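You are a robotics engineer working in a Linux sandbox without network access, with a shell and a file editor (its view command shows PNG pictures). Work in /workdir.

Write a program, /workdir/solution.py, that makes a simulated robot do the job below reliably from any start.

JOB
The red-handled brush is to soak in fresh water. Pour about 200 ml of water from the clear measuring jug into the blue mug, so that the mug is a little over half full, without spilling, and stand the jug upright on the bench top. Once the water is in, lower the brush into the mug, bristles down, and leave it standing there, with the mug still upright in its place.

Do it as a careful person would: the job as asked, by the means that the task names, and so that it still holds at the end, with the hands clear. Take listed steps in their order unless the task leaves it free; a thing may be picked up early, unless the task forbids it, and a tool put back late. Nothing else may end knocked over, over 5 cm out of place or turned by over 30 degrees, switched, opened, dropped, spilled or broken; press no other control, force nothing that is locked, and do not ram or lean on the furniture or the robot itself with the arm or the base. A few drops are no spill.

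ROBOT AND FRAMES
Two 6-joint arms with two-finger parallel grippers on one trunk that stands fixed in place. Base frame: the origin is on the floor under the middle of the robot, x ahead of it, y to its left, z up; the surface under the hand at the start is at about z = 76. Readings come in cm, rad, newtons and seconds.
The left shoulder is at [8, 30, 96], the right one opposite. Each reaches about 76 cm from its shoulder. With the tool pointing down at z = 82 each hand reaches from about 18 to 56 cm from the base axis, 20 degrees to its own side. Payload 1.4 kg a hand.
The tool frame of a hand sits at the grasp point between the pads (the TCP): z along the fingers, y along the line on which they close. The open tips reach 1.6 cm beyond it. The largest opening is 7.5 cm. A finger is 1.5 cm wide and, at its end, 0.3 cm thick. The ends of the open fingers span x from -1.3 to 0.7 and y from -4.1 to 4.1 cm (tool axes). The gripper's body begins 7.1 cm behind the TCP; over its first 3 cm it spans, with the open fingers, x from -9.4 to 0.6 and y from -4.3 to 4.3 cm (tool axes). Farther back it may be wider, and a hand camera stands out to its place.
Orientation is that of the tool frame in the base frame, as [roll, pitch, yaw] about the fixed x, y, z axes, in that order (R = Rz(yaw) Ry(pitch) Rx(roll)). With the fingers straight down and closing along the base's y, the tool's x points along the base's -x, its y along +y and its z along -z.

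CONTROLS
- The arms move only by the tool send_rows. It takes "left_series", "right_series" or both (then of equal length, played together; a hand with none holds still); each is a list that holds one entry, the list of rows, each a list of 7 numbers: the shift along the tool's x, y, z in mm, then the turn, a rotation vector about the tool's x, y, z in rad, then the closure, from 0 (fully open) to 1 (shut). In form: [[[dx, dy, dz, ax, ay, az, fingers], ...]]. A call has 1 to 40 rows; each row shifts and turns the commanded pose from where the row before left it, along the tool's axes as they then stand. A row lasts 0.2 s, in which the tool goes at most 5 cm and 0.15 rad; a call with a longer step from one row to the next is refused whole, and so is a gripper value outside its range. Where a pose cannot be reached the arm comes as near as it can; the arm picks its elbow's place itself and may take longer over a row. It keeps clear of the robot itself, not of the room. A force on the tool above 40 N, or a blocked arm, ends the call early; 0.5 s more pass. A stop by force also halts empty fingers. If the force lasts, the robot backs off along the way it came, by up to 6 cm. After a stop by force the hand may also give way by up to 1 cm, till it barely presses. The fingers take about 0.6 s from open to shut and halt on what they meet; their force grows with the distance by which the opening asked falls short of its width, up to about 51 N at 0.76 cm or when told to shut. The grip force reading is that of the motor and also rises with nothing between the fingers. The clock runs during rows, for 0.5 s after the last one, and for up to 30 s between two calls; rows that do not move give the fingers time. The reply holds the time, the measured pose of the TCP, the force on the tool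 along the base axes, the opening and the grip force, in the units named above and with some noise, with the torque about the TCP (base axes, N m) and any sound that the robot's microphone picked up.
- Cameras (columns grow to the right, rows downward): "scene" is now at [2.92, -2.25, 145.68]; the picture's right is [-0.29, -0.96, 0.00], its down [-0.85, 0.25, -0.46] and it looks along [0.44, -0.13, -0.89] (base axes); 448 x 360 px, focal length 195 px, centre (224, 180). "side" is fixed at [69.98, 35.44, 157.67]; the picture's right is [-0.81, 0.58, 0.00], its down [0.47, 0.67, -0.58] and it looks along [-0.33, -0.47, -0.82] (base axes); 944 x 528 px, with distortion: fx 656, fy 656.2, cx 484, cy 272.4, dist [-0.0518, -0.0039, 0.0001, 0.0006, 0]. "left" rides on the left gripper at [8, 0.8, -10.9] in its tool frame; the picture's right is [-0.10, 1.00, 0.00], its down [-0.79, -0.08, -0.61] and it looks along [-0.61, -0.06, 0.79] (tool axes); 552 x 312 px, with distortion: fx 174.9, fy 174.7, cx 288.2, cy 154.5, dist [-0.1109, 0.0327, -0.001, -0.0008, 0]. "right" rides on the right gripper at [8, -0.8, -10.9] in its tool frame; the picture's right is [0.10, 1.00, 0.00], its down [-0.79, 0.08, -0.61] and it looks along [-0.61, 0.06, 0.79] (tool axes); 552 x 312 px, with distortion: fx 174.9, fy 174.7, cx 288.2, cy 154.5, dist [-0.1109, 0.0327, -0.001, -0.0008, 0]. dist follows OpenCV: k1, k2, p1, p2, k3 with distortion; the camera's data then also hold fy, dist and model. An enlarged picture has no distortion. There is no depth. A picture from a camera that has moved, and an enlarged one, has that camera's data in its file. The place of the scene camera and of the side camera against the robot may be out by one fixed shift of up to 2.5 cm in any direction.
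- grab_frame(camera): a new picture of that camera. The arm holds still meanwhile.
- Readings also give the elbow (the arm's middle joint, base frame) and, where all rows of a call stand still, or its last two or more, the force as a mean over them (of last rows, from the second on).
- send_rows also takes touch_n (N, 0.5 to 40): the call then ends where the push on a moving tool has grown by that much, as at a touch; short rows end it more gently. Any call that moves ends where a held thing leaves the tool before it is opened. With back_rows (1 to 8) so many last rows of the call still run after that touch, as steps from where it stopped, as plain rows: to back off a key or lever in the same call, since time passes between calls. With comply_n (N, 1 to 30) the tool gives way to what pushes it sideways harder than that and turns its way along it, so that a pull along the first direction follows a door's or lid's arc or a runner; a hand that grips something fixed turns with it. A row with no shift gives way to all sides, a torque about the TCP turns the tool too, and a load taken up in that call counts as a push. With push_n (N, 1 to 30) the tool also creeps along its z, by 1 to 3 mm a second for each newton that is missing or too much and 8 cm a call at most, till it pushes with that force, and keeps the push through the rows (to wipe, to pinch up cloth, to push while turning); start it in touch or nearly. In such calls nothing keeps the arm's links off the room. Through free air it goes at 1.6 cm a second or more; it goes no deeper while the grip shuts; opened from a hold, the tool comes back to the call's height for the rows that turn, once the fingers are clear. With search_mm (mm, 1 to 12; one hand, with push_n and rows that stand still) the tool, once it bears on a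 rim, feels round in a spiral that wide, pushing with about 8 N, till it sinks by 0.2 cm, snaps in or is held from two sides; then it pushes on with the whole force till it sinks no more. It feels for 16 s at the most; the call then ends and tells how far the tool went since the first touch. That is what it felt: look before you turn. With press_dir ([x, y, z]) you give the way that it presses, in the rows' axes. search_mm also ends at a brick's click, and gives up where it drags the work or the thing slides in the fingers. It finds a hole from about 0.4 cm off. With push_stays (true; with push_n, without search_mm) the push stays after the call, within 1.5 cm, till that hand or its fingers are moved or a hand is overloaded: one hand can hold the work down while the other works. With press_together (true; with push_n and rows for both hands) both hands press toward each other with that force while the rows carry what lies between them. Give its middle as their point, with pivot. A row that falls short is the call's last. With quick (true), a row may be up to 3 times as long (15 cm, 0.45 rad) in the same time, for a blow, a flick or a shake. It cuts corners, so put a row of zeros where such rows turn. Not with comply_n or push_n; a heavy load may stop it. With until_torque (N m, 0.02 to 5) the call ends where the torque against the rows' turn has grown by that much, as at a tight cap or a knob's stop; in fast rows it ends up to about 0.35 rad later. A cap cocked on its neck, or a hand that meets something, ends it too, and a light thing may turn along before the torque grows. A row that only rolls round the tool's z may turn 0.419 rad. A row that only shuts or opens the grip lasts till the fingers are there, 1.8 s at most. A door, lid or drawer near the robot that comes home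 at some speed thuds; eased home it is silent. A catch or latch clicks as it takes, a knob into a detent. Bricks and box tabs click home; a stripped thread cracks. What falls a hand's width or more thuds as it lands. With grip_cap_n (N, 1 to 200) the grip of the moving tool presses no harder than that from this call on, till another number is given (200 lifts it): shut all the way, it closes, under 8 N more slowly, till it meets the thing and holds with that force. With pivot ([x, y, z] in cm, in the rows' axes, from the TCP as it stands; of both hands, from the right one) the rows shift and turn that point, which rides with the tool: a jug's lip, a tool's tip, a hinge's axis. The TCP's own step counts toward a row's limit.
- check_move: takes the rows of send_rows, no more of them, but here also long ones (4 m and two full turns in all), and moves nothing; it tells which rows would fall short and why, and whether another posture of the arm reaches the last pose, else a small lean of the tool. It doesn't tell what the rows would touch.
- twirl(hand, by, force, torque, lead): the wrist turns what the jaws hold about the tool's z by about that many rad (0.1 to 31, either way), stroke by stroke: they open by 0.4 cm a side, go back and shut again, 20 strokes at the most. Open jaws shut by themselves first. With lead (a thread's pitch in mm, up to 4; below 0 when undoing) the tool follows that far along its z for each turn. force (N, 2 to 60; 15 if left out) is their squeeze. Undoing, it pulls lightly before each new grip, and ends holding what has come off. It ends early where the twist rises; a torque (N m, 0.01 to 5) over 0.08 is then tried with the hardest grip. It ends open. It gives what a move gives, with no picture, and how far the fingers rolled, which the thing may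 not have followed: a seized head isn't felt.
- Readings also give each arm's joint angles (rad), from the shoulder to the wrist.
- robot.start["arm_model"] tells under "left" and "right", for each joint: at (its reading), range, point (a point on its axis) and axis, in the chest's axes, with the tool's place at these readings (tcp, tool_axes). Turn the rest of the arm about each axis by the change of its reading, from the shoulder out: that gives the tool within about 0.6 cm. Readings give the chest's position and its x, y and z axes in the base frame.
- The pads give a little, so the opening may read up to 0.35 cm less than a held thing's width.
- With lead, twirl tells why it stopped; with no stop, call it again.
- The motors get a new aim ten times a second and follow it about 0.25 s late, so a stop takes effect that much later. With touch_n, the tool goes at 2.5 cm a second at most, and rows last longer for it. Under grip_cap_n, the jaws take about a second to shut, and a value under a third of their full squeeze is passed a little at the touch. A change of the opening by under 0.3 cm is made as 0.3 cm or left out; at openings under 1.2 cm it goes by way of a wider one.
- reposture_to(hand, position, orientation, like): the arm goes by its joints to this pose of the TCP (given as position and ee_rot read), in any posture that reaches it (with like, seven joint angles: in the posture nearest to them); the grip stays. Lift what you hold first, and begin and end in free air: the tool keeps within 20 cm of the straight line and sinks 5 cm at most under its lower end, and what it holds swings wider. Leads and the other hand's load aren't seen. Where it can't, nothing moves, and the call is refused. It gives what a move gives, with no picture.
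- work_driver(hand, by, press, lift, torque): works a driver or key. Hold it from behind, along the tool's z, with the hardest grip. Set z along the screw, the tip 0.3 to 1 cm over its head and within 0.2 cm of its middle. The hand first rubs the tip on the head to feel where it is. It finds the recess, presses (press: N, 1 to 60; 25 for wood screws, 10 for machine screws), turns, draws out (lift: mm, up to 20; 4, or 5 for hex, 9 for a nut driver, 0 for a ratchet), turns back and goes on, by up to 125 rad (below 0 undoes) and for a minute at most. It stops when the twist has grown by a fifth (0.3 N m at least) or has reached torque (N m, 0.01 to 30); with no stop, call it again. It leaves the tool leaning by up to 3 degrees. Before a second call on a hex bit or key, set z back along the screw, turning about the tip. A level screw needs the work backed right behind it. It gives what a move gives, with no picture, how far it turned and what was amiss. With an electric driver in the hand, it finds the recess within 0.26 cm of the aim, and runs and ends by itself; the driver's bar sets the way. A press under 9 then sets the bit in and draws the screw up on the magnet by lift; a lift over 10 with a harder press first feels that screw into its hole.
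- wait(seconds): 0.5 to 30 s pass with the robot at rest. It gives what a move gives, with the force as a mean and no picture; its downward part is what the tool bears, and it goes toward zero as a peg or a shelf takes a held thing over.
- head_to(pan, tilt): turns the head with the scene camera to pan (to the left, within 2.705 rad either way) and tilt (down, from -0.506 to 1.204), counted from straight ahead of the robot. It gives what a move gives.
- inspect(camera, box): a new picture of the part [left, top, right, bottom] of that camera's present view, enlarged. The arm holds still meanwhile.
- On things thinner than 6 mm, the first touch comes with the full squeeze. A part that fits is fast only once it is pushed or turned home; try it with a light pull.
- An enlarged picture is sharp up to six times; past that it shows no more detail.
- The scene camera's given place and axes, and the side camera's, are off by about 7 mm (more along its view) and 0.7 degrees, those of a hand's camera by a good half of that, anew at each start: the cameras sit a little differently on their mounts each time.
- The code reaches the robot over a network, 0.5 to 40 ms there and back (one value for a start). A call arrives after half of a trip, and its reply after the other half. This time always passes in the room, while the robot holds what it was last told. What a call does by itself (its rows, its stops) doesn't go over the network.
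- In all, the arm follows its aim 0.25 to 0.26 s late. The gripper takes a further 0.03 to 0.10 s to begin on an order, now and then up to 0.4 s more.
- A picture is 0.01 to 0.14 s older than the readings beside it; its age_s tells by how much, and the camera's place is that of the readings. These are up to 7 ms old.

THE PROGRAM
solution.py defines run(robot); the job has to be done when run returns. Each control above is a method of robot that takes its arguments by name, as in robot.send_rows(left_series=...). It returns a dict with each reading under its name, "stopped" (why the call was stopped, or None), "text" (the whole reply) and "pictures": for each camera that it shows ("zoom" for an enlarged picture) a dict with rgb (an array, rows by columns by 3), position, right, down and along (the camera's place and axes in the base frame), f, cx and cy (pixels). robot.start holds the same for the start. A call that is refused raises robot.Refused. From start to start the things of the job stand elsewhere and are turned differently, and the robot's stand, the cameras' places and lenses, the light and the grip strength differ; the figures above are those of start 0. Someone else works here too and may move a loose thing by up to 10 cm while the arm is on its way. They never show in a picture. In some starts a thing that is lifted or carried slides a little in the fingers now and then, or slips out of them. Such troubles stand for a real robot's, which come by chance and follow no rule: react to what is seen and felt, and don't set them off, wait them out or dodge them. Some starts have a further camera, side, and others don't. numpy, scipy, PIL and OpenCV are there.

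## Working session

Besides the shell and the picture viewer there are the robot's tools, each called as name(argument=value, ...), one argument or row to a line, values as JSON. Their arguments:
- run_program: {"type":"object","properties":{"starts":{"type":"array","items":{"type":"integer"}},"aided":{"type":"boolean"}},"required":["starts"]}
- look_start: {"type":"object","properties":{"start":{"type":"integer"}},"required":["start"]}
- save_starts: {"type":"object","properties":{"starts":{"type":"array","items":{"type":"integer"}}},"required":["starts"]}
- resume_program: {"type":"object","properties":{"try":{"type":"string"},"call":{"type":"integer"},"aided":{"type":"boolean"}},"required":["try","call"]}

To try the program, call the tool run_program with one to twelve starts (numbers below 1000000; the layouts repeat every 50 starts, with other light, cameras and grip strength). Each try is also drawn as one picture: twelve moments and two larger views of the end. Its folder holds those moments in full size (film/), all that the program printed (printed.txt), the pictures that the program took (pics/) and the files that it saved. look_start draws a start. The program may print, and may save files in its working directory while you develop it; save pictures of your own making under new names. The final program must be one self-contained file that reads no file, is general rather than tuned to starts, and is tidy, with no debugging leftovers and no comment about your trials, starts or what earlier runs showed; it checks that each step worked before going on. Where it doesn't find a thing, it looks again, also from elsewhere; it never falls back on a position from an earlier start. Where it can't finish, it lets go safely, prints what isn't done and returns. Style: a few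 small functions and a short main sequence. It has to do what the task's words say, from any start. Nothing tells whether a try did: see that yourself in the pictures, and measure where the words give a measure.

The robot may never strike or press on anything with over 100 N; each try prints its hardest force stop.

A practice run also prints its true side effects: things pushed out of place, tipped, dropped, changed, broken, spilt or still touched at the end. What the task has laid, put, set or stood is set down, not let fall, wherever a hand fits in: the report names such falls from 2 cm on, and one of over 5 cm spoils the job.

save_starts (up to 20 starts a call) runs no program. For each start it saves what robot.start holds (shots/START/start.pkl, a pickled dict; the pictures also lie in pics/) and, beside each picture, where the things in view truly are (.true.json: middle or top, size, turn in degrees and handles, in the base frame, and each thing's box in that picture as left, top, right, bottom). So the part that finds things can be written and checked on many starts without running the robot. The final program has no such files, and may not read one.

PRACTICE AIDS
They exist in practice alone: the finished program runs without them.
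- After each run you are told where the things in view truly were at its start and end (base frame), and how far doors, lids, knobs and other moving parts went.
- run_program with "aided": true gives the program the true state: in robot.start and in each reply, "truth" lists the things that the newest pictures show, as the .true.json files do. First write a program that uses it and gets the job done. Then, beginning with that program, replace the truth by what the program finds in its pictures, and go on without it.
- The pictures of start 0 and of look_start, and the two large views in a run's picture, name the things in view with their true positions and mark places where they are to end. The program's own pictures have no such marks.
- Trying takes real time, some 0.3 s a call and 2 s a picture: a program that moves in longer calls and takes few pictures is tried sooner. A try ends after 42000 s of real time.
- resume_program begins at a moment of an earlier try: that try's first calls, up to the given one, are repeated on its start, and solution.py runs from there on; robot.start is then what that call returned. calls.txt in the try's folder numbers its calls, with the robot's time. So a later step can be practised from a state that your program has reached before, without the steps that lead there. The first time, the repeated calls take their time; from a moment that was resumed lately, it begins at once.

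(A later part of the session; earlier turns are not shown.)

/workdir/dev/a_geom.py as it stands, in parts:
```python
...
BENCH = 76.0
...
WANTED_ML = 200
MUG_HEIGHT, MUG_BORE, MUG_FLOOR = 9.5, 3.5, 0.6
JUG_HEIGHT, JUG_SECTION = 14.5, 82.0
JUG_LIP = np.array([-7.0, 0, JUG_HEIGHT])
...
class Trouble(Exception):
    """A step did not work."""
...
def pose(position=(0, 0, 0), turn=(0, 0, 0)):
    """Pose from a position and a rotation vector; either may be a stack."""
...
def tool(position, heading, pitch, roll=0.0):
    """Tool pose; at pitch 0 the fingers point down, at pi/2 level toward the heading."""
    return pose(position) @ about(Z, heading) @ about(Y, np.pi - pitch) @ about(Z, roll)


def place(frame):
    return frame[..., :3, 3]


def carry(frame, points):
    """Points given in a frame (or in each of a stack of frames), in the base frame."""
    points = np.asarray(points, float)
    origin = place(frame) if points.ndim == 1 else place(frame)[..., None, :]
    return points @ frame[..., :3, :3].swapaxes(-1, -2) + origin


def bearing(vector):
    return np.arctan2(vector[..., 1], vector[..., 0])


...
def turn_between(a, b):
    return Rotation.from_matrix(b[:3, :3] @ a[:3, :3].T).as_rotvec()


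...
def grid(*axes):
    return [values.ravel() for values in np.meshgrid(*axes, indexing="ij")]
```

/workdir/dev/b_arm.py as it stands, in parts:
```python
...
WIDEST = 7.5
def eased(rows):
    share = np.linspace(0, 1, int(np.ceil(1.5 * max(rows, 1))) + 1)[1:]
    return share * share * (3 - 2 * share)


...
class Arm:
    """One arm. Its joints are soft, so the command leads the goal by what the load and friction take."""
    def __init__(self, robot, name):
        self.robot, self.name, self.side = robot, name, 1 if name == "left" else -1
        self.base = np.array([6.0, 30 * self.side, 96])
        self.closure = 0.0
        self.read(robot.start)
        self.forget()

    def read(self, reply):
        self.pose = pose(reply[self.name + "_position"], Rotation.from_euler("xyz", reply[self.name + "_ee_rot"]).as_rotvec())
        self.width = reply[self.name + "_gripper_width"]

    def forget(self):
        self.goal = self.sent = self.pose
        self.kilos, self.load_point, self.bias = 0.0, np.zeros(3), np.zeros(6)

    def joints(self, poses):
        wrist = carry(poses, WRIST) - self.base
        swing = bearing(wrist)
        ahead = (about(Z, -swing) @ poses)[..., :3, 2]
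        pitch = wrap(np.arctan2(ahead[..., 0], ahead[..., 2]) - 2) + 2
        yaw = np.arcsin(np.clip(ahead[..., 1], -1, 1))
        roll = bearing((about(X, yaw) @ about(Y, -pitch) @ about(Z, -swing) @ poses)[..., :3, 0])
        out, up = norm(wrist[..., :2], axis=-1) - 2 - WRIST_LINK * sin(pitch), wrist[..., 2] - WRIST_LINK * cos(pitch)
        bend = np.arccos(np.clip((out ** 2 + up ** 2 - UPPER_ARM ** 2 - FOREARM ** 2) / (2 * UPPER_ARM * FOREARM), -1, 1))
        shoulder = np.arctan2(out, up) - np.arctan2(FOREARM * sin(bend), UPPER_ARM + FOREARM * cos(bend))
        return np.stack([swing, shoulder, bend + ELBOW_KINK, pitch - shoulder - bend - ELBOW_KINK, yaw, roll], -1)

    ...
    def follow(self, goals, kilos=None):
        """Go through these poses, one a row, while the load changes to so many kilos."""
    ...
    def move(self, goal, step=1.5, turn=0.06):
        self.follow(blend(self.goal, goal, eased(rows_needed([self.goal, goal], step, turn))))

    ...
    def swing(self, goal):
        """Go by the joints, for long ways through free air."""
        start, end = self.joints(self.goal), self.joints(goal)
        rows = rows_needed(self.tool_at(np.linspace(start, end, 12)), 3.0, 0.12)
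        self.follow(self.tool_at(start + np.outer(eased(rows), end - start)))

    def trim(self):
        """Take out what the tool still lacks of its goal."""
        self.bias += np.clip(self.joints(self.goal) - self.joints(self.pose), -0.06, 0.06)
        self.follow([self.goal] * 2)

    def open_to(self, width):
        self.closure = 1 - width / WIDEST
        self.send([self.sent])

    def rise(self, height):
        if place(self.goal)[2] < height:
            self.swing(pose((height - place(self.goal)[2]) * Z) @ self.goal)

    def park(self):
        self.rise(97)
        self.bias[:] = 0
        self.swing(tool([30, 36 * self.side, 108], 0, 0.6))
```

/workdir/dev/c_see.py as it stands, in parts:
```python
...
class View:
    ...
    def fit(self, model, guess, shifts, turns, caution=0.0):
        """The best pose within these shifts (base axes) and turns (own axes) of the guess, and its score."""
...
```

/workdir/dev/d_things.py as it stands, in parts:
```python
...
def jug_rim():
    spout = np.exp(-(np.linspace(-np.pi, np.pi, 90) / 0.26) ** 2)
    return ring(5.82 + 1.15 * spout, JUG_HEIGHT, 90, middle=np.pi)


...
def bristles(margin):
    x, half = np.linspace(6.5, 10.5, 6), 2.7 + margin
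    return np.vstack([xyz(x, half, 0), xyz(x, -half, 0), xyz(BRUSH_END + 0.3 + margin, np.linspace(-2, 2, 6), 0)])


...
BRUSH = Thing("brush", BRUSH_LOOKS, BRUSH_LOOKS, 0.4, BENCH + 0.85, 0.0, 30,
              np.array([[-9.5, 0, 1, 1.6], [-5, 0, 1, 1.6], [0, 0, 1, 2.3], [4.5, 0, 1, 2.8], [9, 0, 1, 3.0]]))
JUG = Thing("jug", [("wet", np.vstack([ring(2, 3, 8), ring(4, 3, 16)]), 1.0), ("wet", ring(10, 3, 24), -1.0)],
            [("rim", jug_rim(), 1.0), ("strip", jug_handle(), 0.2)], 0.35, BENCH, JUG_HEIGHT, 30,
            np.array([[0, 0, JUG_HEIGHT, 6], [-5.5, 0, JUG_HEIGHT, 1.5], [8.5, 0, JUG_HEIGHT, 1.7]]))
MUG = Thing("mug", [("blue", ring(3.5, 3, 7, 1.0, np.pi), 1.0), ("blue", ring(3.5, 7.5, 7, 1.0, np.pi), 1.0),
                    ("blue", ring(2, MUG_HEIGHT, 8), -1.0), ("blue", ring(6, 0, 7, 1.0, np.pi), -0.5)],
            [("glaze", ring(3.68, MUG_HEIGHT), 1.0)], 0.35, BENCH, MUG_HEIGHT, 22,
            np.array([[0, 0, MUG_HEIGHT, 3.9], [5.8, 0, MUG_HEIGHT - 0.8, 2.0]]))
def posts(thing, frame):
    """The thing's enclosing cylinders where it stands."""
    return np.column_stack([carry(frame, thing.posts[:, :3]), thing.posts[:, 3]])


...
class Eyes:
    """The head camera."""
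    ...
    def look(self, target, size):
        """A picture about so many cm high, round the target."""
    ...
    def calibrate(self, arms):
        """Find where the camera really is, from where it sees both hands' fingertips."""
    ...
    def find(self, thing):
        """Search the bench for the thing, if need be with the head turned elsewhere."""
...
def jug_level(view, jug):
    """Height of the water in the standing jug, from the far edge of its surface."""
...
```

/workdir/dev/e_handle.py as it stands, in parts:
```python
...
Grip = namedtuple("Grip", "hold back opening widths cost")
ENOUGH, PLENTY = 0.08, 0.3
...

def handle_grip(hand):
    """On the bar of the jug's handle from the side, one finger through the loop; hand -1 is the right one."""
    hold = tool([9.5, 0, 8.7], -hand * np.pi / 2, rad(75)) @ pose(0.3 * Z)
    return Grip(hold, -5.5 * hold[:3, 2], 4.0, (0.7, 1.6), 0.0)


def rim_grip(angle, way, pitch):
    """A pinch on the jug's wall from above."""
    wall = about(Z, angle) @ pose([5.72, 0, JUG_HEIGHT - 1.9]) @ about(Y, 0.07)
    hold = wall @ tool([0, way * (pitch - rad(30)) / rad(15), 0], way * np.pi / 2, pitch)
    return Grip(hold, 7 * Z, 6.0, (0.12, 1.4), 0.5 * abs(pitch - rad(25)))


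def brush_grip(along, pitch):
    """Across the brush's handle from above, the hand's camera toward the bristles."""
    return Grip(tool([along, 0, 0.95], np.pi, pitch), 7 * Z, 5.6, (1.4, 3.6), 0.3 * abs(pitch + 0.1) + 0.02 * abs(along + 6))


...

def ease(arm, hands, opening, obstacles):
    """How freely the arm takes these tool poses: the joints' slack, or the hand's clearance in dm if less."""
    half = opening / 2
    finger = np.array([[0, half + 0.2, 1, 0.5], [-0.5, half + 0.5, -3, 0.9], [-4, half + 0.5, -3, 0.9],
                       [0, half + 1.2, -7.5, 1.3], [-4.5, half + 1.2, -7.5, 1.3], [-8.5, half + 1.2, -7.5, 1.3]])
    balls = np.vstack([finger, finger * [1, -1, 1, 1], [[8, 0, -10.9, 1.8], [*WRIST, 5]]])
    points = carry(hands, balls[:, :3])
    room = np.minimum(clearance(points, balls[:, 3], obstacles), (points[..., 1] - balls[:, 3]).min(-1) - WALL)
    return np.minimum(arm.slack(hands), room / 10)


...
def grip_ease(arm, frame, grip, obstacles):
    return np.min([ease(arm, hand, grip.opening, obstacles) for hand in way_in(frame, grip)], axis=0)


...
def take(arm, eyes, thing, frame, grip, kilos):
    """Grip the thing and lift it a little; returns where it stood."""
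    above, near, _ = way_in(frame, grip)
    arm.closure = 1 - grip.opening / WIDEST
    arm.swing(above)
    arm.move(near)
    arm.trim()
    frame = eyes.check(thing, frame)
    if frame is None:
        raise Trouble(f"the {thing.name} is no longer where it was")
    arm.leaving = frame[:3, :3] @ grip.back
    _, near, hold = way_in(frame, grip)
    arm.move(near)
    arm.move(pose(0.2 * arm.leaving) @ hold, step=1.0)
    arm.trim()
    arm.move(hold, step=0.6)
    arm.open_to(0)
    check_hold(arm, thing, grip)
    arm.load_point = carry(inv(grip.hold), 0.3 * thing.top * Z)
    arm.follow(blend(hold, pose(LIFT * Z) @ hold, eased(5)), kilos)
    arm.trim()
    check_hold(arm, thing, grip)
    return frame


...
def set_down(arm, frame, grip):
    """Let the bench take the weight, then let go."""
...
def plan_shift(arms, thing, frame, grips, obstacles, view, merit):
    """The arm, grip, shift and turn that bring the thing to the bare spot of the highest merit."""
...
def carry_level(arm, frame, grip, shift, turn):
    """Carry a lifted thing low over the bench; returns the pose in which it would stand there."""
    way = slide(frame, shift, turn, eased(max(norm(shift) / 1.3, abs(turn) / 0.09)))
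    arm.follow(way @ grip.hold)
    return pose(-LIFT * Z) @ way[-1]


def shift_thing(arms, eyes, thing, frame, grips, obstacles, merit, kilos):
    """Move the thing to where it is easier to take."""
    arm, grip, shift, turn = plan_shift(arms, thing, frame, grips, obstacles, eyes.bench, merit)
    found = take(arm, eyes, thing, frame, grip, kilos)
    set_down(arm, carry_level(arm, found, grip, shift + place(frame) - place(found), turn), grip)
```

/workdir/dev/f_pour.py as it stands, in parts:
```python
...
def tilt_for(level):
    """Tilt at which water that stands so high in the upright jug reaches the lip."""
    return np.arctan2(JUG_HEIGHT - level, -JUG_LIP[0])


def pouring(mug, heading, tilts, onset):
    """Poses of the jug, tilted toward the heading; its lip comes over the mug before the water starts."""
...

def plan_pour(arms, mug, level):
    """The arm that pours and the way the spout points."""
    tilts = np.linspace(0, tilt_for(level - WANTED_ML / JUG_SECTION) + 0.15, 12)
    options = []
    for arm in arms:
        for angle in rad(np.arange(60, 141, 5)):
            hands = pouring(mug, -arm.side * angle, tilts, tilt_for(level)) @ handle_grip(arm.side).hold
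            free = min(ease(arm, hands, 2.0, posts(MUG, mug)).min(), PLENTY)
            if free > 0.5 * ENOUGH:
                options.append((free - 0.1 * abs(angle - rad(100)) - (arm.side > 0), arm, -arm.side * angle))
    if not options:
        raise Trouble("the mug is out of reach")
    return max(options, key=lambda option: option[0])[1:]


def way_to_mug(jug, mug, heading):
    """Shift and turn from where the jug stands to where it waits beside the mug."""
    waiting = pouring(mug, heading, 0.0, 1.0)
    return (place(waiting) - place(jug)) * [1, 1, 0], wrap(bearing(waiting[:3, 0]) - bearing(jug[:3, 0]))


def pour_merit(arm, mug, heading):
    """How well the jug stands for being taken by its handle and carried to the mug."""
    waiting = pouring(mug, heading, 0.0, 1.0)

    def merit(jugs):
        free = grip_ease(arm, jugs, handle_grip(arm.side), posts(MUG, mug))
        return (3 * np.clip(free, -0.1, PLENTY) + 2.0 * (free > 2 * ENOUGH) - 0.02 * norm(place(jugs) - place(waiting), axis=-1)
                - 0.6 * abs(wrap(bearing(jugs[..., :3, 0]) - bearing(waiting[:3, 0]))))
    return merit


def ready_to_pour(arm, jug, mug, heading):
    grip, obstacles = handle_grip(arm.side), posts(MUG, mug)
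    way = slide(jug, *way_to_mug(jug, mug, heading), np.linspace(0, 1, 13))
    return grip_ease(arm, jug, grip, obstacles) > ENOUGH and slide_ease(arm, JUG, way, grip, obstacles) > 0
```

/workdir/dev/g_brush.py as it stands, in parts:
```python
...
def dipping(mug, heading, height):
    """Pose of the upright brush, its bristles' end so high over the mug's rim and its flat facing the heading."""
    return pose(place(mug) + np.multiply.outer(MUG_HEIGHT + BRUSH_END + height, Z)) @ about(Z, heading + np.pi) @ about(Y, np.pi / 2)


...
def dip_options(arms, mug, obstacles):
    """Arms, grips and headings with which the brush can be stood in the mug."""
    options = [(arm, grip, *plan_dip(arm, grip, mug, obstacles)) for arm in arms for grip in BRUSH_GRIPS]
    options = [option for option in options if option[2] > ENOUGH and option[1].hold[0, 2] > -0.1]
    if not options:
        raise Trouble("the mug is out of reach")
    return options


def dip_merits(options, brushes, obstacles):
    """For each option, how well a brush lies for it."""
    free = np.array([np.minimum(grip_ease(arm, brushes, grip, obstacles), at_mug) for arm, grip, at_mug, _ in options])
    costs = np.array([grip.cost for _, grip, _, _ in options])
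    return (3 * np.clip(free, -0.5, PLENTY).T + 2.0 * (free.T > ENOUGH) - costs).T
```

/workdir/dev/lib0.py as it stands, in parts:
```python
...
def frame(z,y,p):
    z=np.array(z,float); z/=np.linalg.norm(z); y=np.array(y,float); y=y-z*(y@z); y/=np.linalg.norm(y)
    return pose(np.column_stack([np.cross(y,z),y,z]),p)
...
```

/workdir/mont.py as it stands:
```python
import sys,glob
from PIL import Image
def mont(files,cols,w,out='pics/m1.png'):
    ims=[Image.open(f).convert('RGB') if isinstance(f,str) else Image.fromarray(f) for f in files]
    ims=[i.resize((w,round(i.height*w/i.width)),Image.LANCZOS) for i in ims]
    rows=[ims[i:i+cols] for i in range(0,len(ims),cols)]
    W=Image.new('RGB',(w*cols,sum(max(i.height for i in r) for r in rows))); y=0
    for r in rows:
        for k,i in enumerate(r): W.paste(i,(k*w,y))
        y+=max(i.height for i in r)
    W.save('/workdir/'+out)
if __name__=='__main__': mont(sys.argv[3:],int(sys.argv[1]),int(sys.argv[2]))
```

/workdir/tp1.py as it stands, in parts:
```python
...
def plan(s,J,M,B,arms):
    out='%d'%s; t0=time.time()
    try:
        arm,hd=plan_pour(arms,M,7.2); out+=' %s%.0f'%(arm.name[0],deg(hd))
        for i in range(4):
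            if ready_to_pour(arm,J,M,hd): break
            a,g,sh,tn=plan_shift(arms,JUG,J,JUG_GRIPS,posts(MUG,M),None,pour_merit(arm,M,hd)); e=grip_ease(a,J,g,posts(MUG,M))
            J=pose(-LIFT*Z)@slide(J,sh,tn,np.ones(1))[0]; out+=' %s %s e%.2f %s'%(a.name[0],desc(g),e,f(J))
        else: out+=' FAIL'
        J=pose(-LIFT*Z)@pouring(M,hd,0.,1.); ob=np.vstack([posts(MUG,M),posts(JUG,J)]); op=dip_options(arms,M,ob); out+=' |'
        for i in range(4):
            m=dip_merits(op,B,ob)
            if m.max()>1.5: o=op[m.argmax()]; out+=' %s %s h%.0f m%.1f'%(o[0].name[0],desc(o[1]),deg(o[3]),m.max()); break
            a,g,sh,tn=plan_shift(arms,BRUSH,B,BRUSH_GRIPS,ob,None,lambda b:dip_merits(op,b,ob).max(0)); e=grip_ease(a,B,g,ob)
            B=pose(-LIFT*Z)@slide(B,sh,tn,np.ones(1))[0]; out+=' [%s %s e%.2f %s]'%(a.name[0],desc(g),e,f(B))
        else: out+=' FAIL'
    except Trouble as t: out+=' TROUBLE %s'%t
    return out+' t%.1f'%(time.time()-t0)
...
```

```bash
cd /workdir; python3 - <<'E'
s=open('dev/e_handle.py').read()
a=s.index("def handle_grip(hand)"); b=s.index("def rim_grip")
s=s[:a]+'''def handle_grip(hand, slope):
    """On the bar of the jug's handle from the side, one finger through the loop; hand -1 is the right one."""
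    hold = tool([9.5, 0, 10.3 - 6 * slope], -hand * np.pi / 2, np.pi / 2 - slope) @ pose(0.3 * Z)
    return Grip(hold, -5.5 * hold[:3, 2], 4.0, (0.7, 1.6), 0.5 * (rad(15) - slope))


'''+s[b:]
a=s.index("def brush_grip"); b=s.index("def ease(")
s=s[:a]+'''def brush_grip(along, heading, pitch):
    """Across the brush from above; at heading pi the hand's camera is toward the bristles."""
    opening, widths = (5.6, (1.4, 3.6)) if along < 0 else (WIDEST, (4.2, 5.8))
    return Grip(tool([along, 0, 0.95], heading, pitch), 7 * Z, opening, widths, 0.3 * abs(pitch + 0.1) + 0.02 * abs(along + 6))


POUR_GRIPS = [handle_grip(-1, rad(slope)) for slope in (15, 5)]
JUG_GRIPS = POUR_GRIPS + [handle_grip(1, rad(15))] + [
    rim_grip(*case) for case in zip(*grid(rad(np.r_[-135:-44:15, 45:136:15]), [-1, 1], rad([12, 25, 38, 50])))]
DIP_GRIPS = [brush_grip(*case) for case in zip(*grid([-7.5, -6, -3.5], [np.pi], rad([-30, -20, -10, 0])))]
BRUSH_GRIPS = [brush_grip(*case) for case in zip(*grid([-6, -3.5, 3.4], [0, np.pi], rad([-20, 0, 15, 30, 42])))]


'''+s[b:]
s=s.replace('''    arm.leaving = frame[:3, :3] @ grip.back
    let_go(arm, grip.opening)


def let_go(arm, opening):
    arm.open_to(opening)
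    arm.kilos = 0.0
    arm.shift(arm.leaving)
    arm.leaving = np.zeros(3)
    arm.park()
''','''    arm.release()
''').replace("arm.leaving = frame[:3, :3] @ grip.back\n    _, near","arm.grip = grip\n    _, near").replace("pose(0.2 * arm.leaving) @ hold","frame @ pose(0.2 * grip.back) @ grip.hold")
open('dev/e_handle.py','w').write(s)
s=open('dev/b_arm.py').read()
s=s.replace('''        self.closure = 0.0
        self.read(robot.start)
        self.forget()
''','''        self.read(robot.start)
        self.goal = self.sent = self.pose
        self.closure, self.grip = 0.0, None
        self.kilos, self.load_point, self.bias = 0.0, np.zeros(3), np.zeros(6)
''')
a=s.index("    def forget"); b=s.index("    def joints")
s=s[:a]+s[b:]
s=s.rstrip()+'''

    def release(self):
        """Open, back out the way that the grip came in, and park."""
        self.kilos = 0.0
        if self.grip is not None:
            grip, self.grip = self.grip, None
            self.open_to(grip.opening)
            self.move(self.goal @ inv(grip.hold) @ pose(grip.back) @ grip.hold)
        self.park()


'''
open('dev/b_arm.py','w').write(s)
s=open('dev/f_pour.py').read()
a=s.index("def plan_pour"); b=s.index("def way_to_mug")
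s=s[:a]+'''def plan_pour(arm, mug, level):
    """The grip for pouring and the way the spout points, if possible so that the hand leaves the mug in view."""
    tilts = np.linspace(0, tilt_for(level - WANTED_ML / JUG_SECTION) + 0.12, 12)
    options = []
    for grip in POUR_GRIPS:
        for angle in rad(np.arange(70, 141, 5)):
            heading = bearing(place(mug)) + angle
            hands = pouring(mug, heading, tilts, tilt_for(level)) @ grip.hold
            free = min(ease(arm, hands, 2.0, posts(MUG, mug)).min(), PLENTY)
            options.append((free > 0, free - 0.3 * abs(angle - rad(120)) - grip.cost, grip, heading))
    possible, _, grip, heading = max(options, key=lambda option: option[:2])
    if not possible:
        raise Trouble("the mug is out of reach")
    return grip, heading


'''+s[b:]
s=s.replace("def pour_merit(arm, mug, heading)","def pour_merit(arm, grip, mug, heading)").replace("grip_ease(arm, jugs, handle_grip(arm.side), posts","grip_ease(arm, jugs, grip, posts")
s=s.replace("def ready_to_pour(arm, jug, mug, heading):\n    grip, obstacles = handle_grip(arm.side), posts(MUG, mug)","def ready_to_pour(arm, grip, jug, mug, heading):\n    obstacles = posts(MUG, mug)")
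s=s.rstrip()+'''


def jug_kilos(level):
    return 0.1 + level * JUG_SECTION / 1000


def jug_in_hand(arm, view, hold):
    """The tool's pose in the jug's frame, from where the picture shows the jug's rim."""
    to_lip = pose(JUG_LIP)
    model = [("rim", jug_rim() - JUG_LIP, 1.0)]
    lip, score = view.fit(model, arm.pose @ inv(hold) @ to_lip, [3, 3, 2], [0.12, 0.12, 0.1], caution=0.05)
    return inv(lip @ inv(to_lip)) @ arm.pose, score


def pour(arm, eyes, mug, heading, level):
    onset, hold = tilt_for(level), arm.grip.hold
    tilt, shares = onset - 0.17, eased(16)
    target = carry(mug, [-3 * cos(heading - bearing(mug[:3, 0])), -3 * sin(heading - bearing(mug[:3, 0])), 13])
    arm.follow(pose(np.outer(2 * shares, Z)) @ pouring(mug, heading, shares * tilt, onset) @ hold)
    for _ in range(2):
        arm.trim()
        hold, score = jug_in_hand(arm, eyes.look(target, 28), hold)
        note("align", arm, hold, score)
        arm.move(pouring(mug, heading, tilt, onset) @ hold)
    kilos = arm.kilos
    for step in rad(np.r_[6, 3, [1.5] * 8]):
        arm.follow(pouring(mug, heading, tilt + step * eased(3), onset) @ hold, kilos - 0.017 * max(0, np.degrees(tilt + step - onset)))
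        tilt += step
        arm.trim()
        arm.read(arm.robot.wait(seconds=1.5))
        view = eyes.look(target, 28)
        note("pour %.1f" % np.degrees(tilt), arm, hold, jug_in_hand(arm, view, hold)[1])
    arm.follow(pouring(mug, heading, tilt * (1 - eased(18)), onset) @ hold)


def fill_mug(arms, eyes):
    arm = arms[0]
    for _ in range(5):
        mug, jug = eyes.find(MUG), eyes.find(JUG)
        level = jug_level(eyes.close, jug)
        grip, heading = plan_pour(arm, mug, level)
        if ready_to_pour(arm, grip, jug, mug, heading):
            break
        shift_thing([arm], eyes, JUG, jug, JUG_GRIPS, posts(MUG, mug), pour_merit(arm, grip, mug, heading), jug_kilos(level))
    else:
        raise Trouble("the jug would not come to stand handy")
    jug = take(arm, eyes, JUG, jug, grip, jug_kilos(level))
    shift, turn = way_to_mug(jug, mug, heading)
    waiting = carry_level(arm, jug, grip, shift, turn)
    pour(arm, eyes, mug, heading, level)
    set_down(arm, carry_level(arm, waiting, grip, -shift, -turn), grip)


'''
open('dev/f_pour.py','w').write(s)
s=open('dev/g_brush.py').read()
s=s.replace("for grip in BRUSH_GRIPS]","for grip in DIP_GRIPS]").replace(" and option[1].hold[0, 2] > -0.1","")
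s=s.rstrip()+'''


def brush_in_hand(arm, view, hold):
    """The tool's pose in the brush's frame, from where the picture shows the brush."""
    grasp = pose(place(hold) * X)
    model = [(colour, points - place(grasp), weight) for colour, points, weight in BRUSH.fine]
    seen, score = view.fit(model, arm.pose @ inv(hold) @ grasp, [1.5, 1.5, 2.5], [0.1, 0.25, 0.25], caution=0.05)
    return inv(seen @ inv(grasp)) @ arm.pose, score


def dip(arm, eyes, mug, heading):
    hold = arm.grip.hold
    arm.rise(place(arm.goal)[2] + 10)
    arm.swing(dipping(pose([46, 16 * arm.side, BENCH]), 0, 6) @ hold)
    arm.swing(dipping(mug, heading, 5) @ hold)
    for height in (2, 1.2, 1.2):
        arm.trim()
        hold, score = brush_in_hand(arm, eyes.look(carry(mug, 18 * Z), 32), hold)
        note("brush", arm, hold, score)
        arm.move(dipping(mug, heading, height) @ hold)
    arm.move(dipping(mug, heading, MUG_FLOOR - MUG_HEIGHT) @ hold, step=0.6)
    note("down", arm, hold, 0)
    eyes.look(carry(mug, 12 * Z), 32)
    grip, arm.grip = arm.grip, None
    arm.open_to(grip.opening)
    arm.kilos = 0
    arm.move(arm.goal @ pose(-7 * Z))
    arm.rise(108)
    arm.park()
    eyes.look(carry(mug, 12 * Z), 32)


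def stand_brush(arms, eyes):
    for _ in range(5):
        mug, jug, brush = eyes.find(MUG), eyes.find(JUG), eyes.find(BRUSH)
        obstacles = np.vstack([posts(MUG, mug), posts(JUG, jug)])
        options = dip_options(arms, mug, obstacles)
        merits = dip_merits(options, brush, obstacles)
        if merits.max() > 1.5:
            break
        shift_thing(arms, eyes, BRUSH, brush, BRUSH_GRIPS, obstacles, lambda brushes: dip_merits(options, brushes, obstacles).max(0), 0.07)
    else:
        raise Trouble("the brush would not come to lie handy")
    arm, grip, _, heading = options[merits.argmax()]
    take(arm, eyes, BRUSH, brush, grip, 0.07)
    dip(arm, eyes, mug, heading)


'''
open('dev/g_brush.py','w').write(s)
s=open('tp1.py').read()
s=s.replace("arm,hd=plan_pour(arms,M,7.2); out+=' %s%.0f'%(arm.name[0],deg(hd))","arm=arms[0]; pg,hd=plan_pour(arm,M,7.2); out+=' g%.0f %.0f'%(deg(-np.arcsin(pg.hold[2,2])),deg(hd-bearing(place(M))))").replace("ready_to_pour(arm,J","ready_to_pour(arm,pg,J").replace("plan_shift(arms,JUG","plan_shift([arm],JUG").replace("pour_merit(arm,M","pour_merit(arm,pg,M")
open('tp1.py','w').write(s)
E
cat > dev/h_main.py <<'E'
def run(robot):
    arms = [Arm(robot, "right"), Arm(robot, "left")]
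    for arm in arms:
        arm.park()
    eyes = Eyes(robot)
    eyes.calibrate(arms)
    fill_mug(arms, eyes)
    stand_brush(arms, eyes)
E
cat > dev/z_debug.py <<'E'


# ---- debugging hooks (development only)
import pickle
np.set_printoptions(precision=1,suppress=True,linewidth=200); deg=np.degrees
TRUTH={}; LOGF=open('log.txt','w'); STATE={'t':0,'n':0}; VIEWS=[]
NAMES={'jug':'measuring jug','mug':'mug','brush':'dusting brush'}
def log(*a): print('%3d %4.0f'%(STATE['n'],STATE['t']),*a,file=LOGF,flush=True)
class Spy:
    def __init__(s,r): s.r=r; s.start=r.start; s.Refused=r.Refused; s.note(r.start)
    def note(s,r):
        for t in r.get('truth',[]):
            o=TRUTH.get(t['name'])
            TRUTH[t['name']]=t
        STATE['t']=r.get('time',STATE['t'])
        if r.get('stopped'): log('STOPPED',r['stopped'])
        for l in r.get('text','').split('\n'):
            if any(w in l for w in('sound','heard','microphone','out of reach')): log('TEXT',l[:200])
    def __getattr__(s,n):
        def f(**k):
            STATE['n']+=1; r=getattr(s.r,n)(**k); s.note(r); return r
        return f
def truepose(name,guess):
    t=TRUTH.get(NAMES[name])
    if not t or 'handles' not in t: return None
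    c,h={'jug':([1.55,0,7.25],[9.62,0,8.0]),'mug':([1.9,0,4.75],[7.25,0,5.5]),'brush':([0,0,0],[-6.4,0,0])}[name]
    def f(x):
        P=pose(x[:3])@guess@pose(turn=x[3:])
        return np.r_[(carry(P,c)-t['centre'])/.04,(carry(P,h)-t['handles'][0])/.04,(deg(np.arccos(np.clip(P[2,2],-1,1)))-t['tilt'])/.4*(name!='brush'),x[3:]/.1]
    x=least_squares(f,np.zeros(6)+1e-3).x
    return pose(x[:3])@guess@pose(turn=x[3:])
def cmp(name,P):
    T=truepose(name,P)
    if T is None: return ''
    pt={'jug':JUG_LIP,'mug':[0,0,9.5],'brush':[11,0,0]}[name]
    return 'true-est pt %s rot %s tilt %s'%(carry(T,pt)-carry(P,pt),deg(turn_between(P,T)@P[:3,:3]).round(0),TRUTH[NAMES[name]]['tilt'])
def fp(P): return '(%.1f %.1f %.1f %.0f)'%(*place(P),deg(bearing(P[:3,0])))
def note(tag,arm,hold,score):
    name='brush' if abs(arm.grip.hold[2,3])<3 else 'jug'; P=arm.pose@inv(hold); T=truepose(name,P); M=truepose('mug',pose([55,0,76]))
    rel=carry(T,JUG_LIP if name=='jug' else [11,0,0])-carry(M,9.5*Z) if T is not None and M is not None else ''
    log(tag,'s%.2f w%.2f'%(score,arm.width),'tilt %.1f'%deg(np.arccos(P[2,2])),'hold',place(hold)-place(arm.grip.hold),cmp(name,P),'rel',rel)
def hook(cls,name,after):
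    old=getattr(cls,name) if cls else globals()[name]
    def new(*a,**k):
        try: r=old(*a,**k)
        except Trouble as t: log('TROUBLE in',name,t); raise
        after(r,*a); return r
    setattr(cls,name,new) if cls else globals().__setitem__(name,new)
def gdesc(g):
    h=g.hold
    return 'rim%d/%d'%(deg(bearing(place(h))),deg(np.arccos(-h[2,2]))) if h[2,3]>11 else 'side%d/%d'%(np.sign(h[1,2]),deg(np.arcsin(-h[2,2]))+.5) if h[2,3]>5 else 'x%.0f a%.0f %+d'%(h[0,3],-deg(np.arcsin(h[0,2])),np.sign(h[0,0]))
hook(View,'fit',lambda r,*a:STATE.__setitem__('score',r[1]))
hook(Eyes,'look',lambda r,e,*a:VIEWS.append((STATE['n'],e.offset,a)) or pickle.dump(VIEWS,open('views.pkl','wb')))
hook(Eyes,'calibrate',lambda r,e,*a:log('offset',e.offset))
hook(Eyes,'check',lambda r,e,t,f,*a:log('check',t.name,'s%.2f'%STATE['score'],None if r is None else fp(r)+' '+cmp(t.name,r)))
hook(None,'jug_level',lambda r,*a:log('level %.2f'%r))
hook(None,'plan_pour',lambda r,a,m,l:log('pour plan',gdesc(r[0]),'%.0f'%deg(r[1]-bearing(place(m)))))
hook(None,'plan_shift',lambda r,*a:log('shift',r[0].name,gdesc(r[1]),r[2],'%.0f'%deg(r[3])))
hook(None,'check_hold',lambda r,a,t,g:log('held',t.name,gdesc(g),'w%.2f'%a.width,'err',place(a.pose)-place(a.goal),cmp(t.name,a.pose@inv(g.hold))))
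_run=run
def run(robot):
    try: _run(Spy(robot))
    finally: log('END',{n:(TRUTH[m]['centre'],TRUTH[m].get('tilt')) for n,m in NAMES.items() if m in TRUTH})
E
cat > mkd.sh <<'E'
#!/bin/sh
/workdir/mk.sh a_geom.py b_arm.py c_see.py d_things.py e_handle.py f_pour.py g_brush.py h_main.py "$@"
E
chmod +x mkd.sh; ./mkd.sh z_debug.py; python3 tp1.py | awk 'NR==8||NR==11||NR==12||NR==14||NR==18||NR==19||NR==25||NR==40||NR==41||NR==43||NR==44||NR==49||/TROUBLE|FAIL/'
```

```text
7 g5 95 r rim-131/25 e0.56 (60,-14,-58) | [l x-6 a-15 e0.35 (48,6,-99)] l x-6 a-10 h-28 m2.9 t0.5
9 g15 120 r rim108/25 e0.30 (44,-22,-66) r side1 e0.30 (52,-22,-66) r side1 e0.52 (52,-22,-66) r side1 e0.52 (52,-22,-66) FAIL | [l x-6 a15 e0.32 (48,14,-96)] l x-6 a-10 h-44 m2.9 t1.3
10 g15 120 r rim-93/25 e0.49 (60,-22,-61) | [l x-6 a-0 e0.30 (48,6,39)] l x-6 a-10 h-40 m2.9 t0.9
11 g15 120 r rim-118/50 e0.52 (60,-22,-77) | [l x-6 a-15 e0.67 (48,6,-102)] l x-6 a-10 h-40 m2.9 t0.9
13 g15 120 r rim-93/25 e0.66 (48,-18,-66) | [l x-6 a15 e0.32 (44,14,-132)] l x-6 a0 h-2 m2.9 t1.2
17 g15 115 | [l x-6 a-30 e0.35 (52,10,45)] l x-6 a-10 h-39 m2.9 t0.9
18 g5 100 r rim-91/50 e0.41 (60,-18,-53) | l x-4 a0 h-27 m2.8 t0.1
24 g15 120 r rim-93/25 e0.68 (52,-22,-72) | [l x-6 a15 e0.37 (44,10,-116)] l x-6 a-10 h-43 m2.9 t1.2
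39 g15 110 r rim-103/50 e0.65 (56,-10,-76) | l x-8 a-30 h-24 m2.3 t0.1
40 g15 120 r rim-116/25 e0.41 (56,-10,-49) | [l x-4 a-15 e0.28 (48,18,50)] l x-6 a-10 h-26 m2.9 t1.1
42 g5 100 r rim-73/50 e0.57 (60,-14,-123) | l x-8 a-20 h-17 m2.5 t0.1
43 g15 110 r rim91/50 e0.65 (52,-22,-68) | [r x-6 a42 e0.39 (44,2,-108)] l x-6 a0 h-19 m2.9 t0.6
48 g15 120 | TROUBLE the brush is out of reach t1.0
```

run_program(
  starts=[49,0],
  aided=true,
)

```text
start 49: the program crashed; ended at 60 s after 38 calls; force stops 0; side effects: water jug tipped; water jug is still touched; picture: runs/013_start49/film.png
truly, at the start (base frame, cm): measuring jug middle [53.5, -20.3, 83.2], turned -70.0 degrees; mug middle [60.2, -1.8, 80.7], turned 104.0 degrees; wooden bench top top [68.0, 25.0, 76.0], turned -90.0 degrees; dusting brush middle [35.9, 12.0, 76.8], turned -113.0 degrees; insulating tape middle [54.0, -45.0, 76.9], turned -90.0 degrees; right bench drawer middle [45.4, -11.0, 63.6], slid to 0.0 (shut 0.0, open 34.0); white fan head middle [75.5, 44.0, 92.0], turned -152.0 degrees; white guard nut middle [75.5, 44.0, 84.6], turned -152.0 degrees; rear fan guard middle [75.5, 44.0, 80.9], turned -152.0 degrees; swing knob middle [71.5, 51.5, 95.5], slid to 0.0 (shut 0.0, open 0.8); motor shaft middle [75.5, 44.0, 80.6], turned to 0.0 degrees (shut 0.0, open 360.0); black speed dial middle [79.0, 26.5, 91.8], turned to 0.0 degrees (shut 0.0, open 135.0); left bench drawer middle [45.4, 61.0, 63.6], slid to 0.0 (shut 0.0, open 34.0); neck bracket middle [79.6, 36.3, 91.7], turned to -0.0 degrees (shut 0.0, open 35.0); round fan neck middle [82.3, 31.1, 91.8], turned -152.0 degrees; grey motor lead middle [81.0, 33.7, 100.9]
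truly, at the end (base frame, cm): measuring jug middle [66.4, -15.9, 87.2], turned -61.0 degrees; mug middle [60.1, -1.7, 80.7], turned 104.0 degrees; wooden bench top top [68.0, 25.0, 76.0], turned -90.0 degrees; dusting brush middle [35.9, 12.0, 76.8], turned -113.0 degrees; insulating tape middle [54.0, -45.0, 76.9], turned -90.0 degrees; grey fan plug middle [83.7, 6.5, 77.0], turned -110.0 degrees; right bench drawer middle [45.4, -11.0, 63.6], slid to 0.0 (shut 0.0, open 34.0); grey fan cord middle [90.1, 12.7, 78.0]
truly, parts that move: right bench drawer slides from 0 (shut) to 340 (open) mm: 0 at the start, 0 to 0 on the way, 0 at the end; swing knob slides from 0 (shut) to 8 (open) mm: 0 at the start, 0 to 0 on the way, 0 at the end; motor shaft turns from 0 (shut) to 360 (open) degrees: 0 at the start, 0 to 0 on the way, 0 at the end; black speed dial turns from 0 (shut) to 135 (open) degrees: 0 at the start, 0 to 0 on the way, 0 at the end; left bench drawer slides from 0 (shut) to 340 (open) mm: 0 at the start, 0 to 0 on the way, 0 at the end; neck bracket turns from 0 (shut) to 35 (open) degrees: -0 at the start, -0 to -0 on the way, -0 at the end
Traceback (most recent call last):
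  File "solution.py", line 841, in run
    try: _run(Spy(robot))
         ~~~~^^^^^^^^^^^^
  File "solution.py", line 778, in run
    fill_mug(arms, eyes)
    ~~~~~~~~^^^^^^^^^^^^
  File "solution.py", line 689, in fill_mug
    pour(arm, eyes, mug, heading, level)
    ~~~~^^^^^^^^^^^^^^^^^^^^^^^^^^^^^^^^
  File "solution.py", line 666, in pour
    arm.follow(pouring(mug, heading, tilt + step * eased(3), onset) @ hold, kilos - 0.017 * max(0, np.degrees(tilt + step - onset)))
    ~~~~~~~~~~^^^^^^^^^^^^^^^^^^^^^^^^^^^^^^^^^^^^^^^^^^^^^^^^^^^^^^^^^^^^^^^^^^^^^^^^^^^^^^^^^^^^^^^^^^^^^^^^^^^^^^^^^^^^^^^^^^^^^^
  File "solution.py", line 171, in follow
    self.send(self.tool_at(np.clip(joints + torques / STIFFNESS + self.bias, JOINT_LOW, JOINT_HIGH)))
    ~~~~~~~~~^^^^^^^^^^^^^^^^^^^^^^^^^^^^^^^^^^^^^^^^^^^^^^^^^^^^^^^^^^^^^^^^^^^^^^^^^^^^^^^^^^^^^^^^
  File "solution.py", line 162, in send
    raise Trouble(f"the {self.name} arm stopped short: {reply['stopped'] or 'out of reach'}")
<run_path>.Trouble: the right arm stopped short: stopped in row 5 (right hand): the arm was blocked; the commanded pose is now the measured one

start 0: the program crashed; ended at 46 s after 30 calls; force stops 0; side effects: none; picture: runs/013_start0/film.png
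truly, at the start (base frame, cm): measuring jug middle [48.2, -16.4, 83.2], turned 23.0 degrees; mug middle [58.1, 1.5, 80.7], turned -159.0 degrees; wooden bench top top [73.0, 25.0, 76.0], turned -90.0 degrees; dusting brush middle [53.0, 12.0, 76.8], turned -180.0 degrees; insulating tape middle [59.0, -45.0, 76.9], turned -90.0 degrees; right bench drawer middle [50.4, -11.0, 63.6], slid to 0.0 (shut 0.0, open 34.0); left bench drawer middle [50.4, 61.0, 63.6], slid to 0.0 (shut 0.0, open 34.0); swing knob middle [76.5, 51.5, 95.5], slid to 0.0 (shut 0.0, open 0.8); white fan head middle [80.5, 44.0, 92.0], turned -152.0 degrees; white guard nut middle [80.5, 44.0, 84.6], turned -152.0 degrees; rear fan guard middle [80.5, 44.0, 80.9], turned -152.0 degrees; motor shaft middle [80.5, 44.0, 80.6], turned to 0.0 degrees (shut 0.0, open 360.0); black speed dial middle [84.0, 26.5, 91.8], turned to 0.0 degrees (shut 0.0, open 135.0)
truly, at the end (base frame, cm): measuring jug middle [48.4, -16.3, 83.2], turned 25.0 degrees; mug middle [58.1, 1.5, 80.7], turned -159.0 degrees; wooden bench top top [73.0, 25.0, 76.0], turned -90.0 degrees; dusting brush middle [53.0, 12.0, 76.8], turned -180.0 degrees; insulating tape middle [59.0, -45.0, 76.9], turned -90.0 degrees; right bench drawer middle [50.4, -11.0, 63.6], slid to 0.0 (shut 0.0, open 34.0)
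truly, parts that move: right bench drawer slides from 0 (shut) to 340 (open) mm: 0 at the start, 0 to 0 on the way, 0 at the end; left bench drawer slides from 0 (shut) to 340 (open) mm: 0 at the start, 0 to 0 on the way, 0 at the end; swing knob slides from 0 (shut) to 8 (open) mm: 0 at the start, 0 to 0 on the way, 0 at the end; motor shaft turns from 0 (shut) to 360 (open) degrees: 0 at the start, 0 to 0 on the way, 0 at the end; black speed dial turns from 0 (shut) to 135 (open) degrees: 0 at the start, 0 to 0 on the way, 0 at the end
Traceback (most recent call last):
  File "solution.py", line 841, in run
    try: _run(Spy(robot))
         ~~~~^^^^^^^^^^^^
  File "solution.py", line 778, in run
    fill_mug(arms, eyes)
    ~~~~~~~~^^^^^^^^^^^^
  File "solution.py", line 683, in fill_mug
    shift_thing([arm], eyes, JUG, jug, JUG_GRIPS, posts(MUG, mug), pour_merit(arm, grip, mug, heading), jug_kilos(level))
    ~~~~~~~~~~~^^^^^^^^^^^^^^^^^^^^^^^^^^^^^^^^^^^^^^^^^^^^^^^^^^^^^^^^^^^^^^^^^^^^^^^^^^^^^^^^^^^^^^^^^^^^^^^^^^^^^^^^^^
  File "solution.py", line 582, in shift_thing
    set_down(arm, carry_level(arm, found, grip, shift + place(frame) - place(found), turn), grip)
                  ~~~~~~~~~~~^^^^^^^^^^^^^^^^^^^^^^^^^^^^^^^^^^^^^^^^^^^^^^^^^^^^^^^^^^^^^
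  File "solution.py", line 574, in carry_level
    arm.follow(way @ grip.hold)
    ~~~~~~~~~~^^^^^^^^^^^^^^^^^
  File "solution.py", line 171, in follow
    self.send(self.tool_at(np.clip(joints + torques / STIFFNESS + self.bias, JOINT_LOW, JOINT_HIGH)))
    ~~~~~~~~~^^^^^^^^^^^^^^^^^^^^^^^^^^^^^^^^^^^^^^^^^^^^^^^^^^^^^^^^^^^^^^^^^^^^^^^^^^^^^^^^^^^^^^^^
  File "solution.py", line 162, in send
    raise Trouble(f"the {self.name} arm stopped short: {reply['stopped'] or 'out of reach'}")
<run_path>.Trouble: the right arm stopped short: stopped in row 7 (right hand): the held thing left the tool; the commanded pose is now the measured one
```

```bash
cd /workdir; cat runs/013_start49/log.txt runs/013_start0/log.txt | cut -c1-170
```

```text
 14   27 offset [-1.7 -0.6 -0. ]
 16   27 check mug s0.77 (60.1 -3.8 76.0 105) true-est pt [ 0.6  0.1 -0. ] rot [ 0. -0.  0.] tilt 0
 18   27 check jug s0.76 (52.3 -19.1 76.0 -72) true-est pt [ 0.4  0.3 -0.1] rot [ 0. -0.  2.] tilt 0
 18   27 level 6.80
 18   27 pour plan side1/15 120
 22   35 check jug s0.76 (52.3 -19.1 76.0 -72) true-est pt [ 0.4  0.3 -0.1] rot [ 0. -0.  2.] tilt 0
 27   41 held jug side1/15 w0.99 err [0.2 0.5 0.5] true-est pt [-0.1  0.5 -1.3] rot [-2. -4.  4.] tilt 2
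 29   44 held jug side1/15 w0.97 err [ 0.2 -0.1  0.1] true-est pt [-0.3  0.6 -2.1] rot [-1. -7.  4.] tilt 7
 33   55 align s0.58 w0.97 tilt 44.0 hold [ 0.3  0.6 -0.2] true-est pt [ 1.1  0.3 -0.7] rot [-1. -1.  2.] tilt 45 rel [ 0.2 -1.6  4.2]
 36   57 align s0.62 w0.97 tilt 38.8 hold [ 0.4  0.6 -0.7] true-est pt [ 1.1  0.2 -0.8] rot [ 1. -0.  1.] tilt 39 rel [ 0.7 -0.7  3.8]
 38   60 STOPPED stopped in row 5 (right hand): the arm was blocked; the commanded pose is now the measured one
 38   60 END {'jug': ([66.4, -15.9, 87.2], 42), 'mug': ([60.1, -1.7, 80.7], 0), 'brush': ([35.9, 12.0, 76.8], 0)}
 14   27 offset [-1.5 -0.2  0.4]
 16   27 check mug s0.81 (59.9 2.3 76.0 -180) true-est pt [-0.  -0.1 -0. ] rot [ 0. -0. 21.] tilt 0
 18   27 check jug s0.78 (46.8 -17.1 76.0 23) true-est pt [-0.1  0.2 -0.1] rot [-0. -0. -1.] tilt 0
 18   27 level 6.95
 18   27 pour plan side1/15 120
 18   27 shift right rim-78/25 [13.2  3.1  0. ] -84
 22   34 check jug s0.77 (46.8 -17.1 76.0 23) true-est pt [-0.1  0.2 -0.1] rot [-0. -0. -1.] tilt 0
 27   40 held jug rim-78/25 w0.40 err [ 0.1 -0.1 -0.2] true-est pt [-0.1  0.   0.6] rot [-1.  1.  2.] tilt 2
 29   44 held jug rim-78/25 w0.40 err [-0.1  0.  -0.4] true-est pt [-0.2  0.3  0.5] rot [-3.  2.  1.] tilt 4
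 30   46 STOPPED stopped in row 7 (right hand): the held thing left the tool; the commanded pose is now the measured one
 30   46 END {'jug': ([48.4, -16.3, 83.2], 0), 'mug': ([58.1, 1.5, 80.7], 0), 'brush': ([53.0, 12.0, 76.8], 0)}
```

```bash
cd /workdir; tail -12 runs/013_start49/calls.txt | cut -c1-200; ls runs/013_start49 runs/013_start49/pics runs/013_start49/film | tr '\n' ' '; python3 mont.py 3 520 runs/013_start49/pics/033_zoom.png runs/013_start49/pics/036_zoom.png $(ls runs/013_start49/film/* | tail -1) runs/013_start0/pics/022_zoom.png $(ls runs/013_start0/film/* | tail -4 | head -2)
```

```text
27 41.0 s send_rows
28 43.1 s send_rows
29 44.1 s send_rows
30 48.4 s send_rows
31 53.8 s send_rows
32 54.7 s send_rows
33 54.7 s inspect
34 56.1 s send_rows
35 57.0 s send_rows
36 57.0 s inspect
37 58.2 s send_rows
38 60.2 s send_rows
runs/013_start49: calls.txt film film.png log.txt pics printed.txt solution.py views.pkl  runs/013_start49/film: 00_0s.png 01_5s.png 02_9s.png 03_18s.png 04_27s.png 05_34s.png 06_34s.png 07_39s.png 08_44s.png 09_54s.png 10_60s.png 11_60s.png  runs/013_start49/pics: 000_left.json 000_left.png 000_right.json 000_right.png 000_scene.json 000_scene.png 000_side.json 000_side.png 007_scene.json 007_scene.png 008_zoom.json 008_zoom.png 014_zoom.json 014_zoom.png 018_zoom.json 018_zoom.png 019_zoom.json 019_zoom.png 020_zoom.json 020_zoom.png 021_zoom.json 021_zoom.png 026_zoom.json 026_zoom.png 040_zoom.json 040_zoom.png 043_zoom.json 043_zoom.png Traceback (most recent call last):
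  File "/workdir/mont.py", line 12, in <module>
    if __name__=='__main__': mont(sys.argv[3:],int(sys.argv[1]),int(sys.argv[2]))
                             ~~~~^^^^^^^^^^^^^^^^^^^^^^^^^^^^^^^^^^^^^^^^^^^^^^^^
  File "/workdir/mont.py", line 4, in mont
    ims=[Image.open(f).convert('RGB') if isinstance(f,str) else Image.fromarray(f) for f in files]
         ~~~~~~~~~~^^^
    fp = builtins.open(filename, "rb")
FileNotFoundError: [Errno 2] No such file or directory: 'runs/013_start49/pics/033_zoom.png'
```

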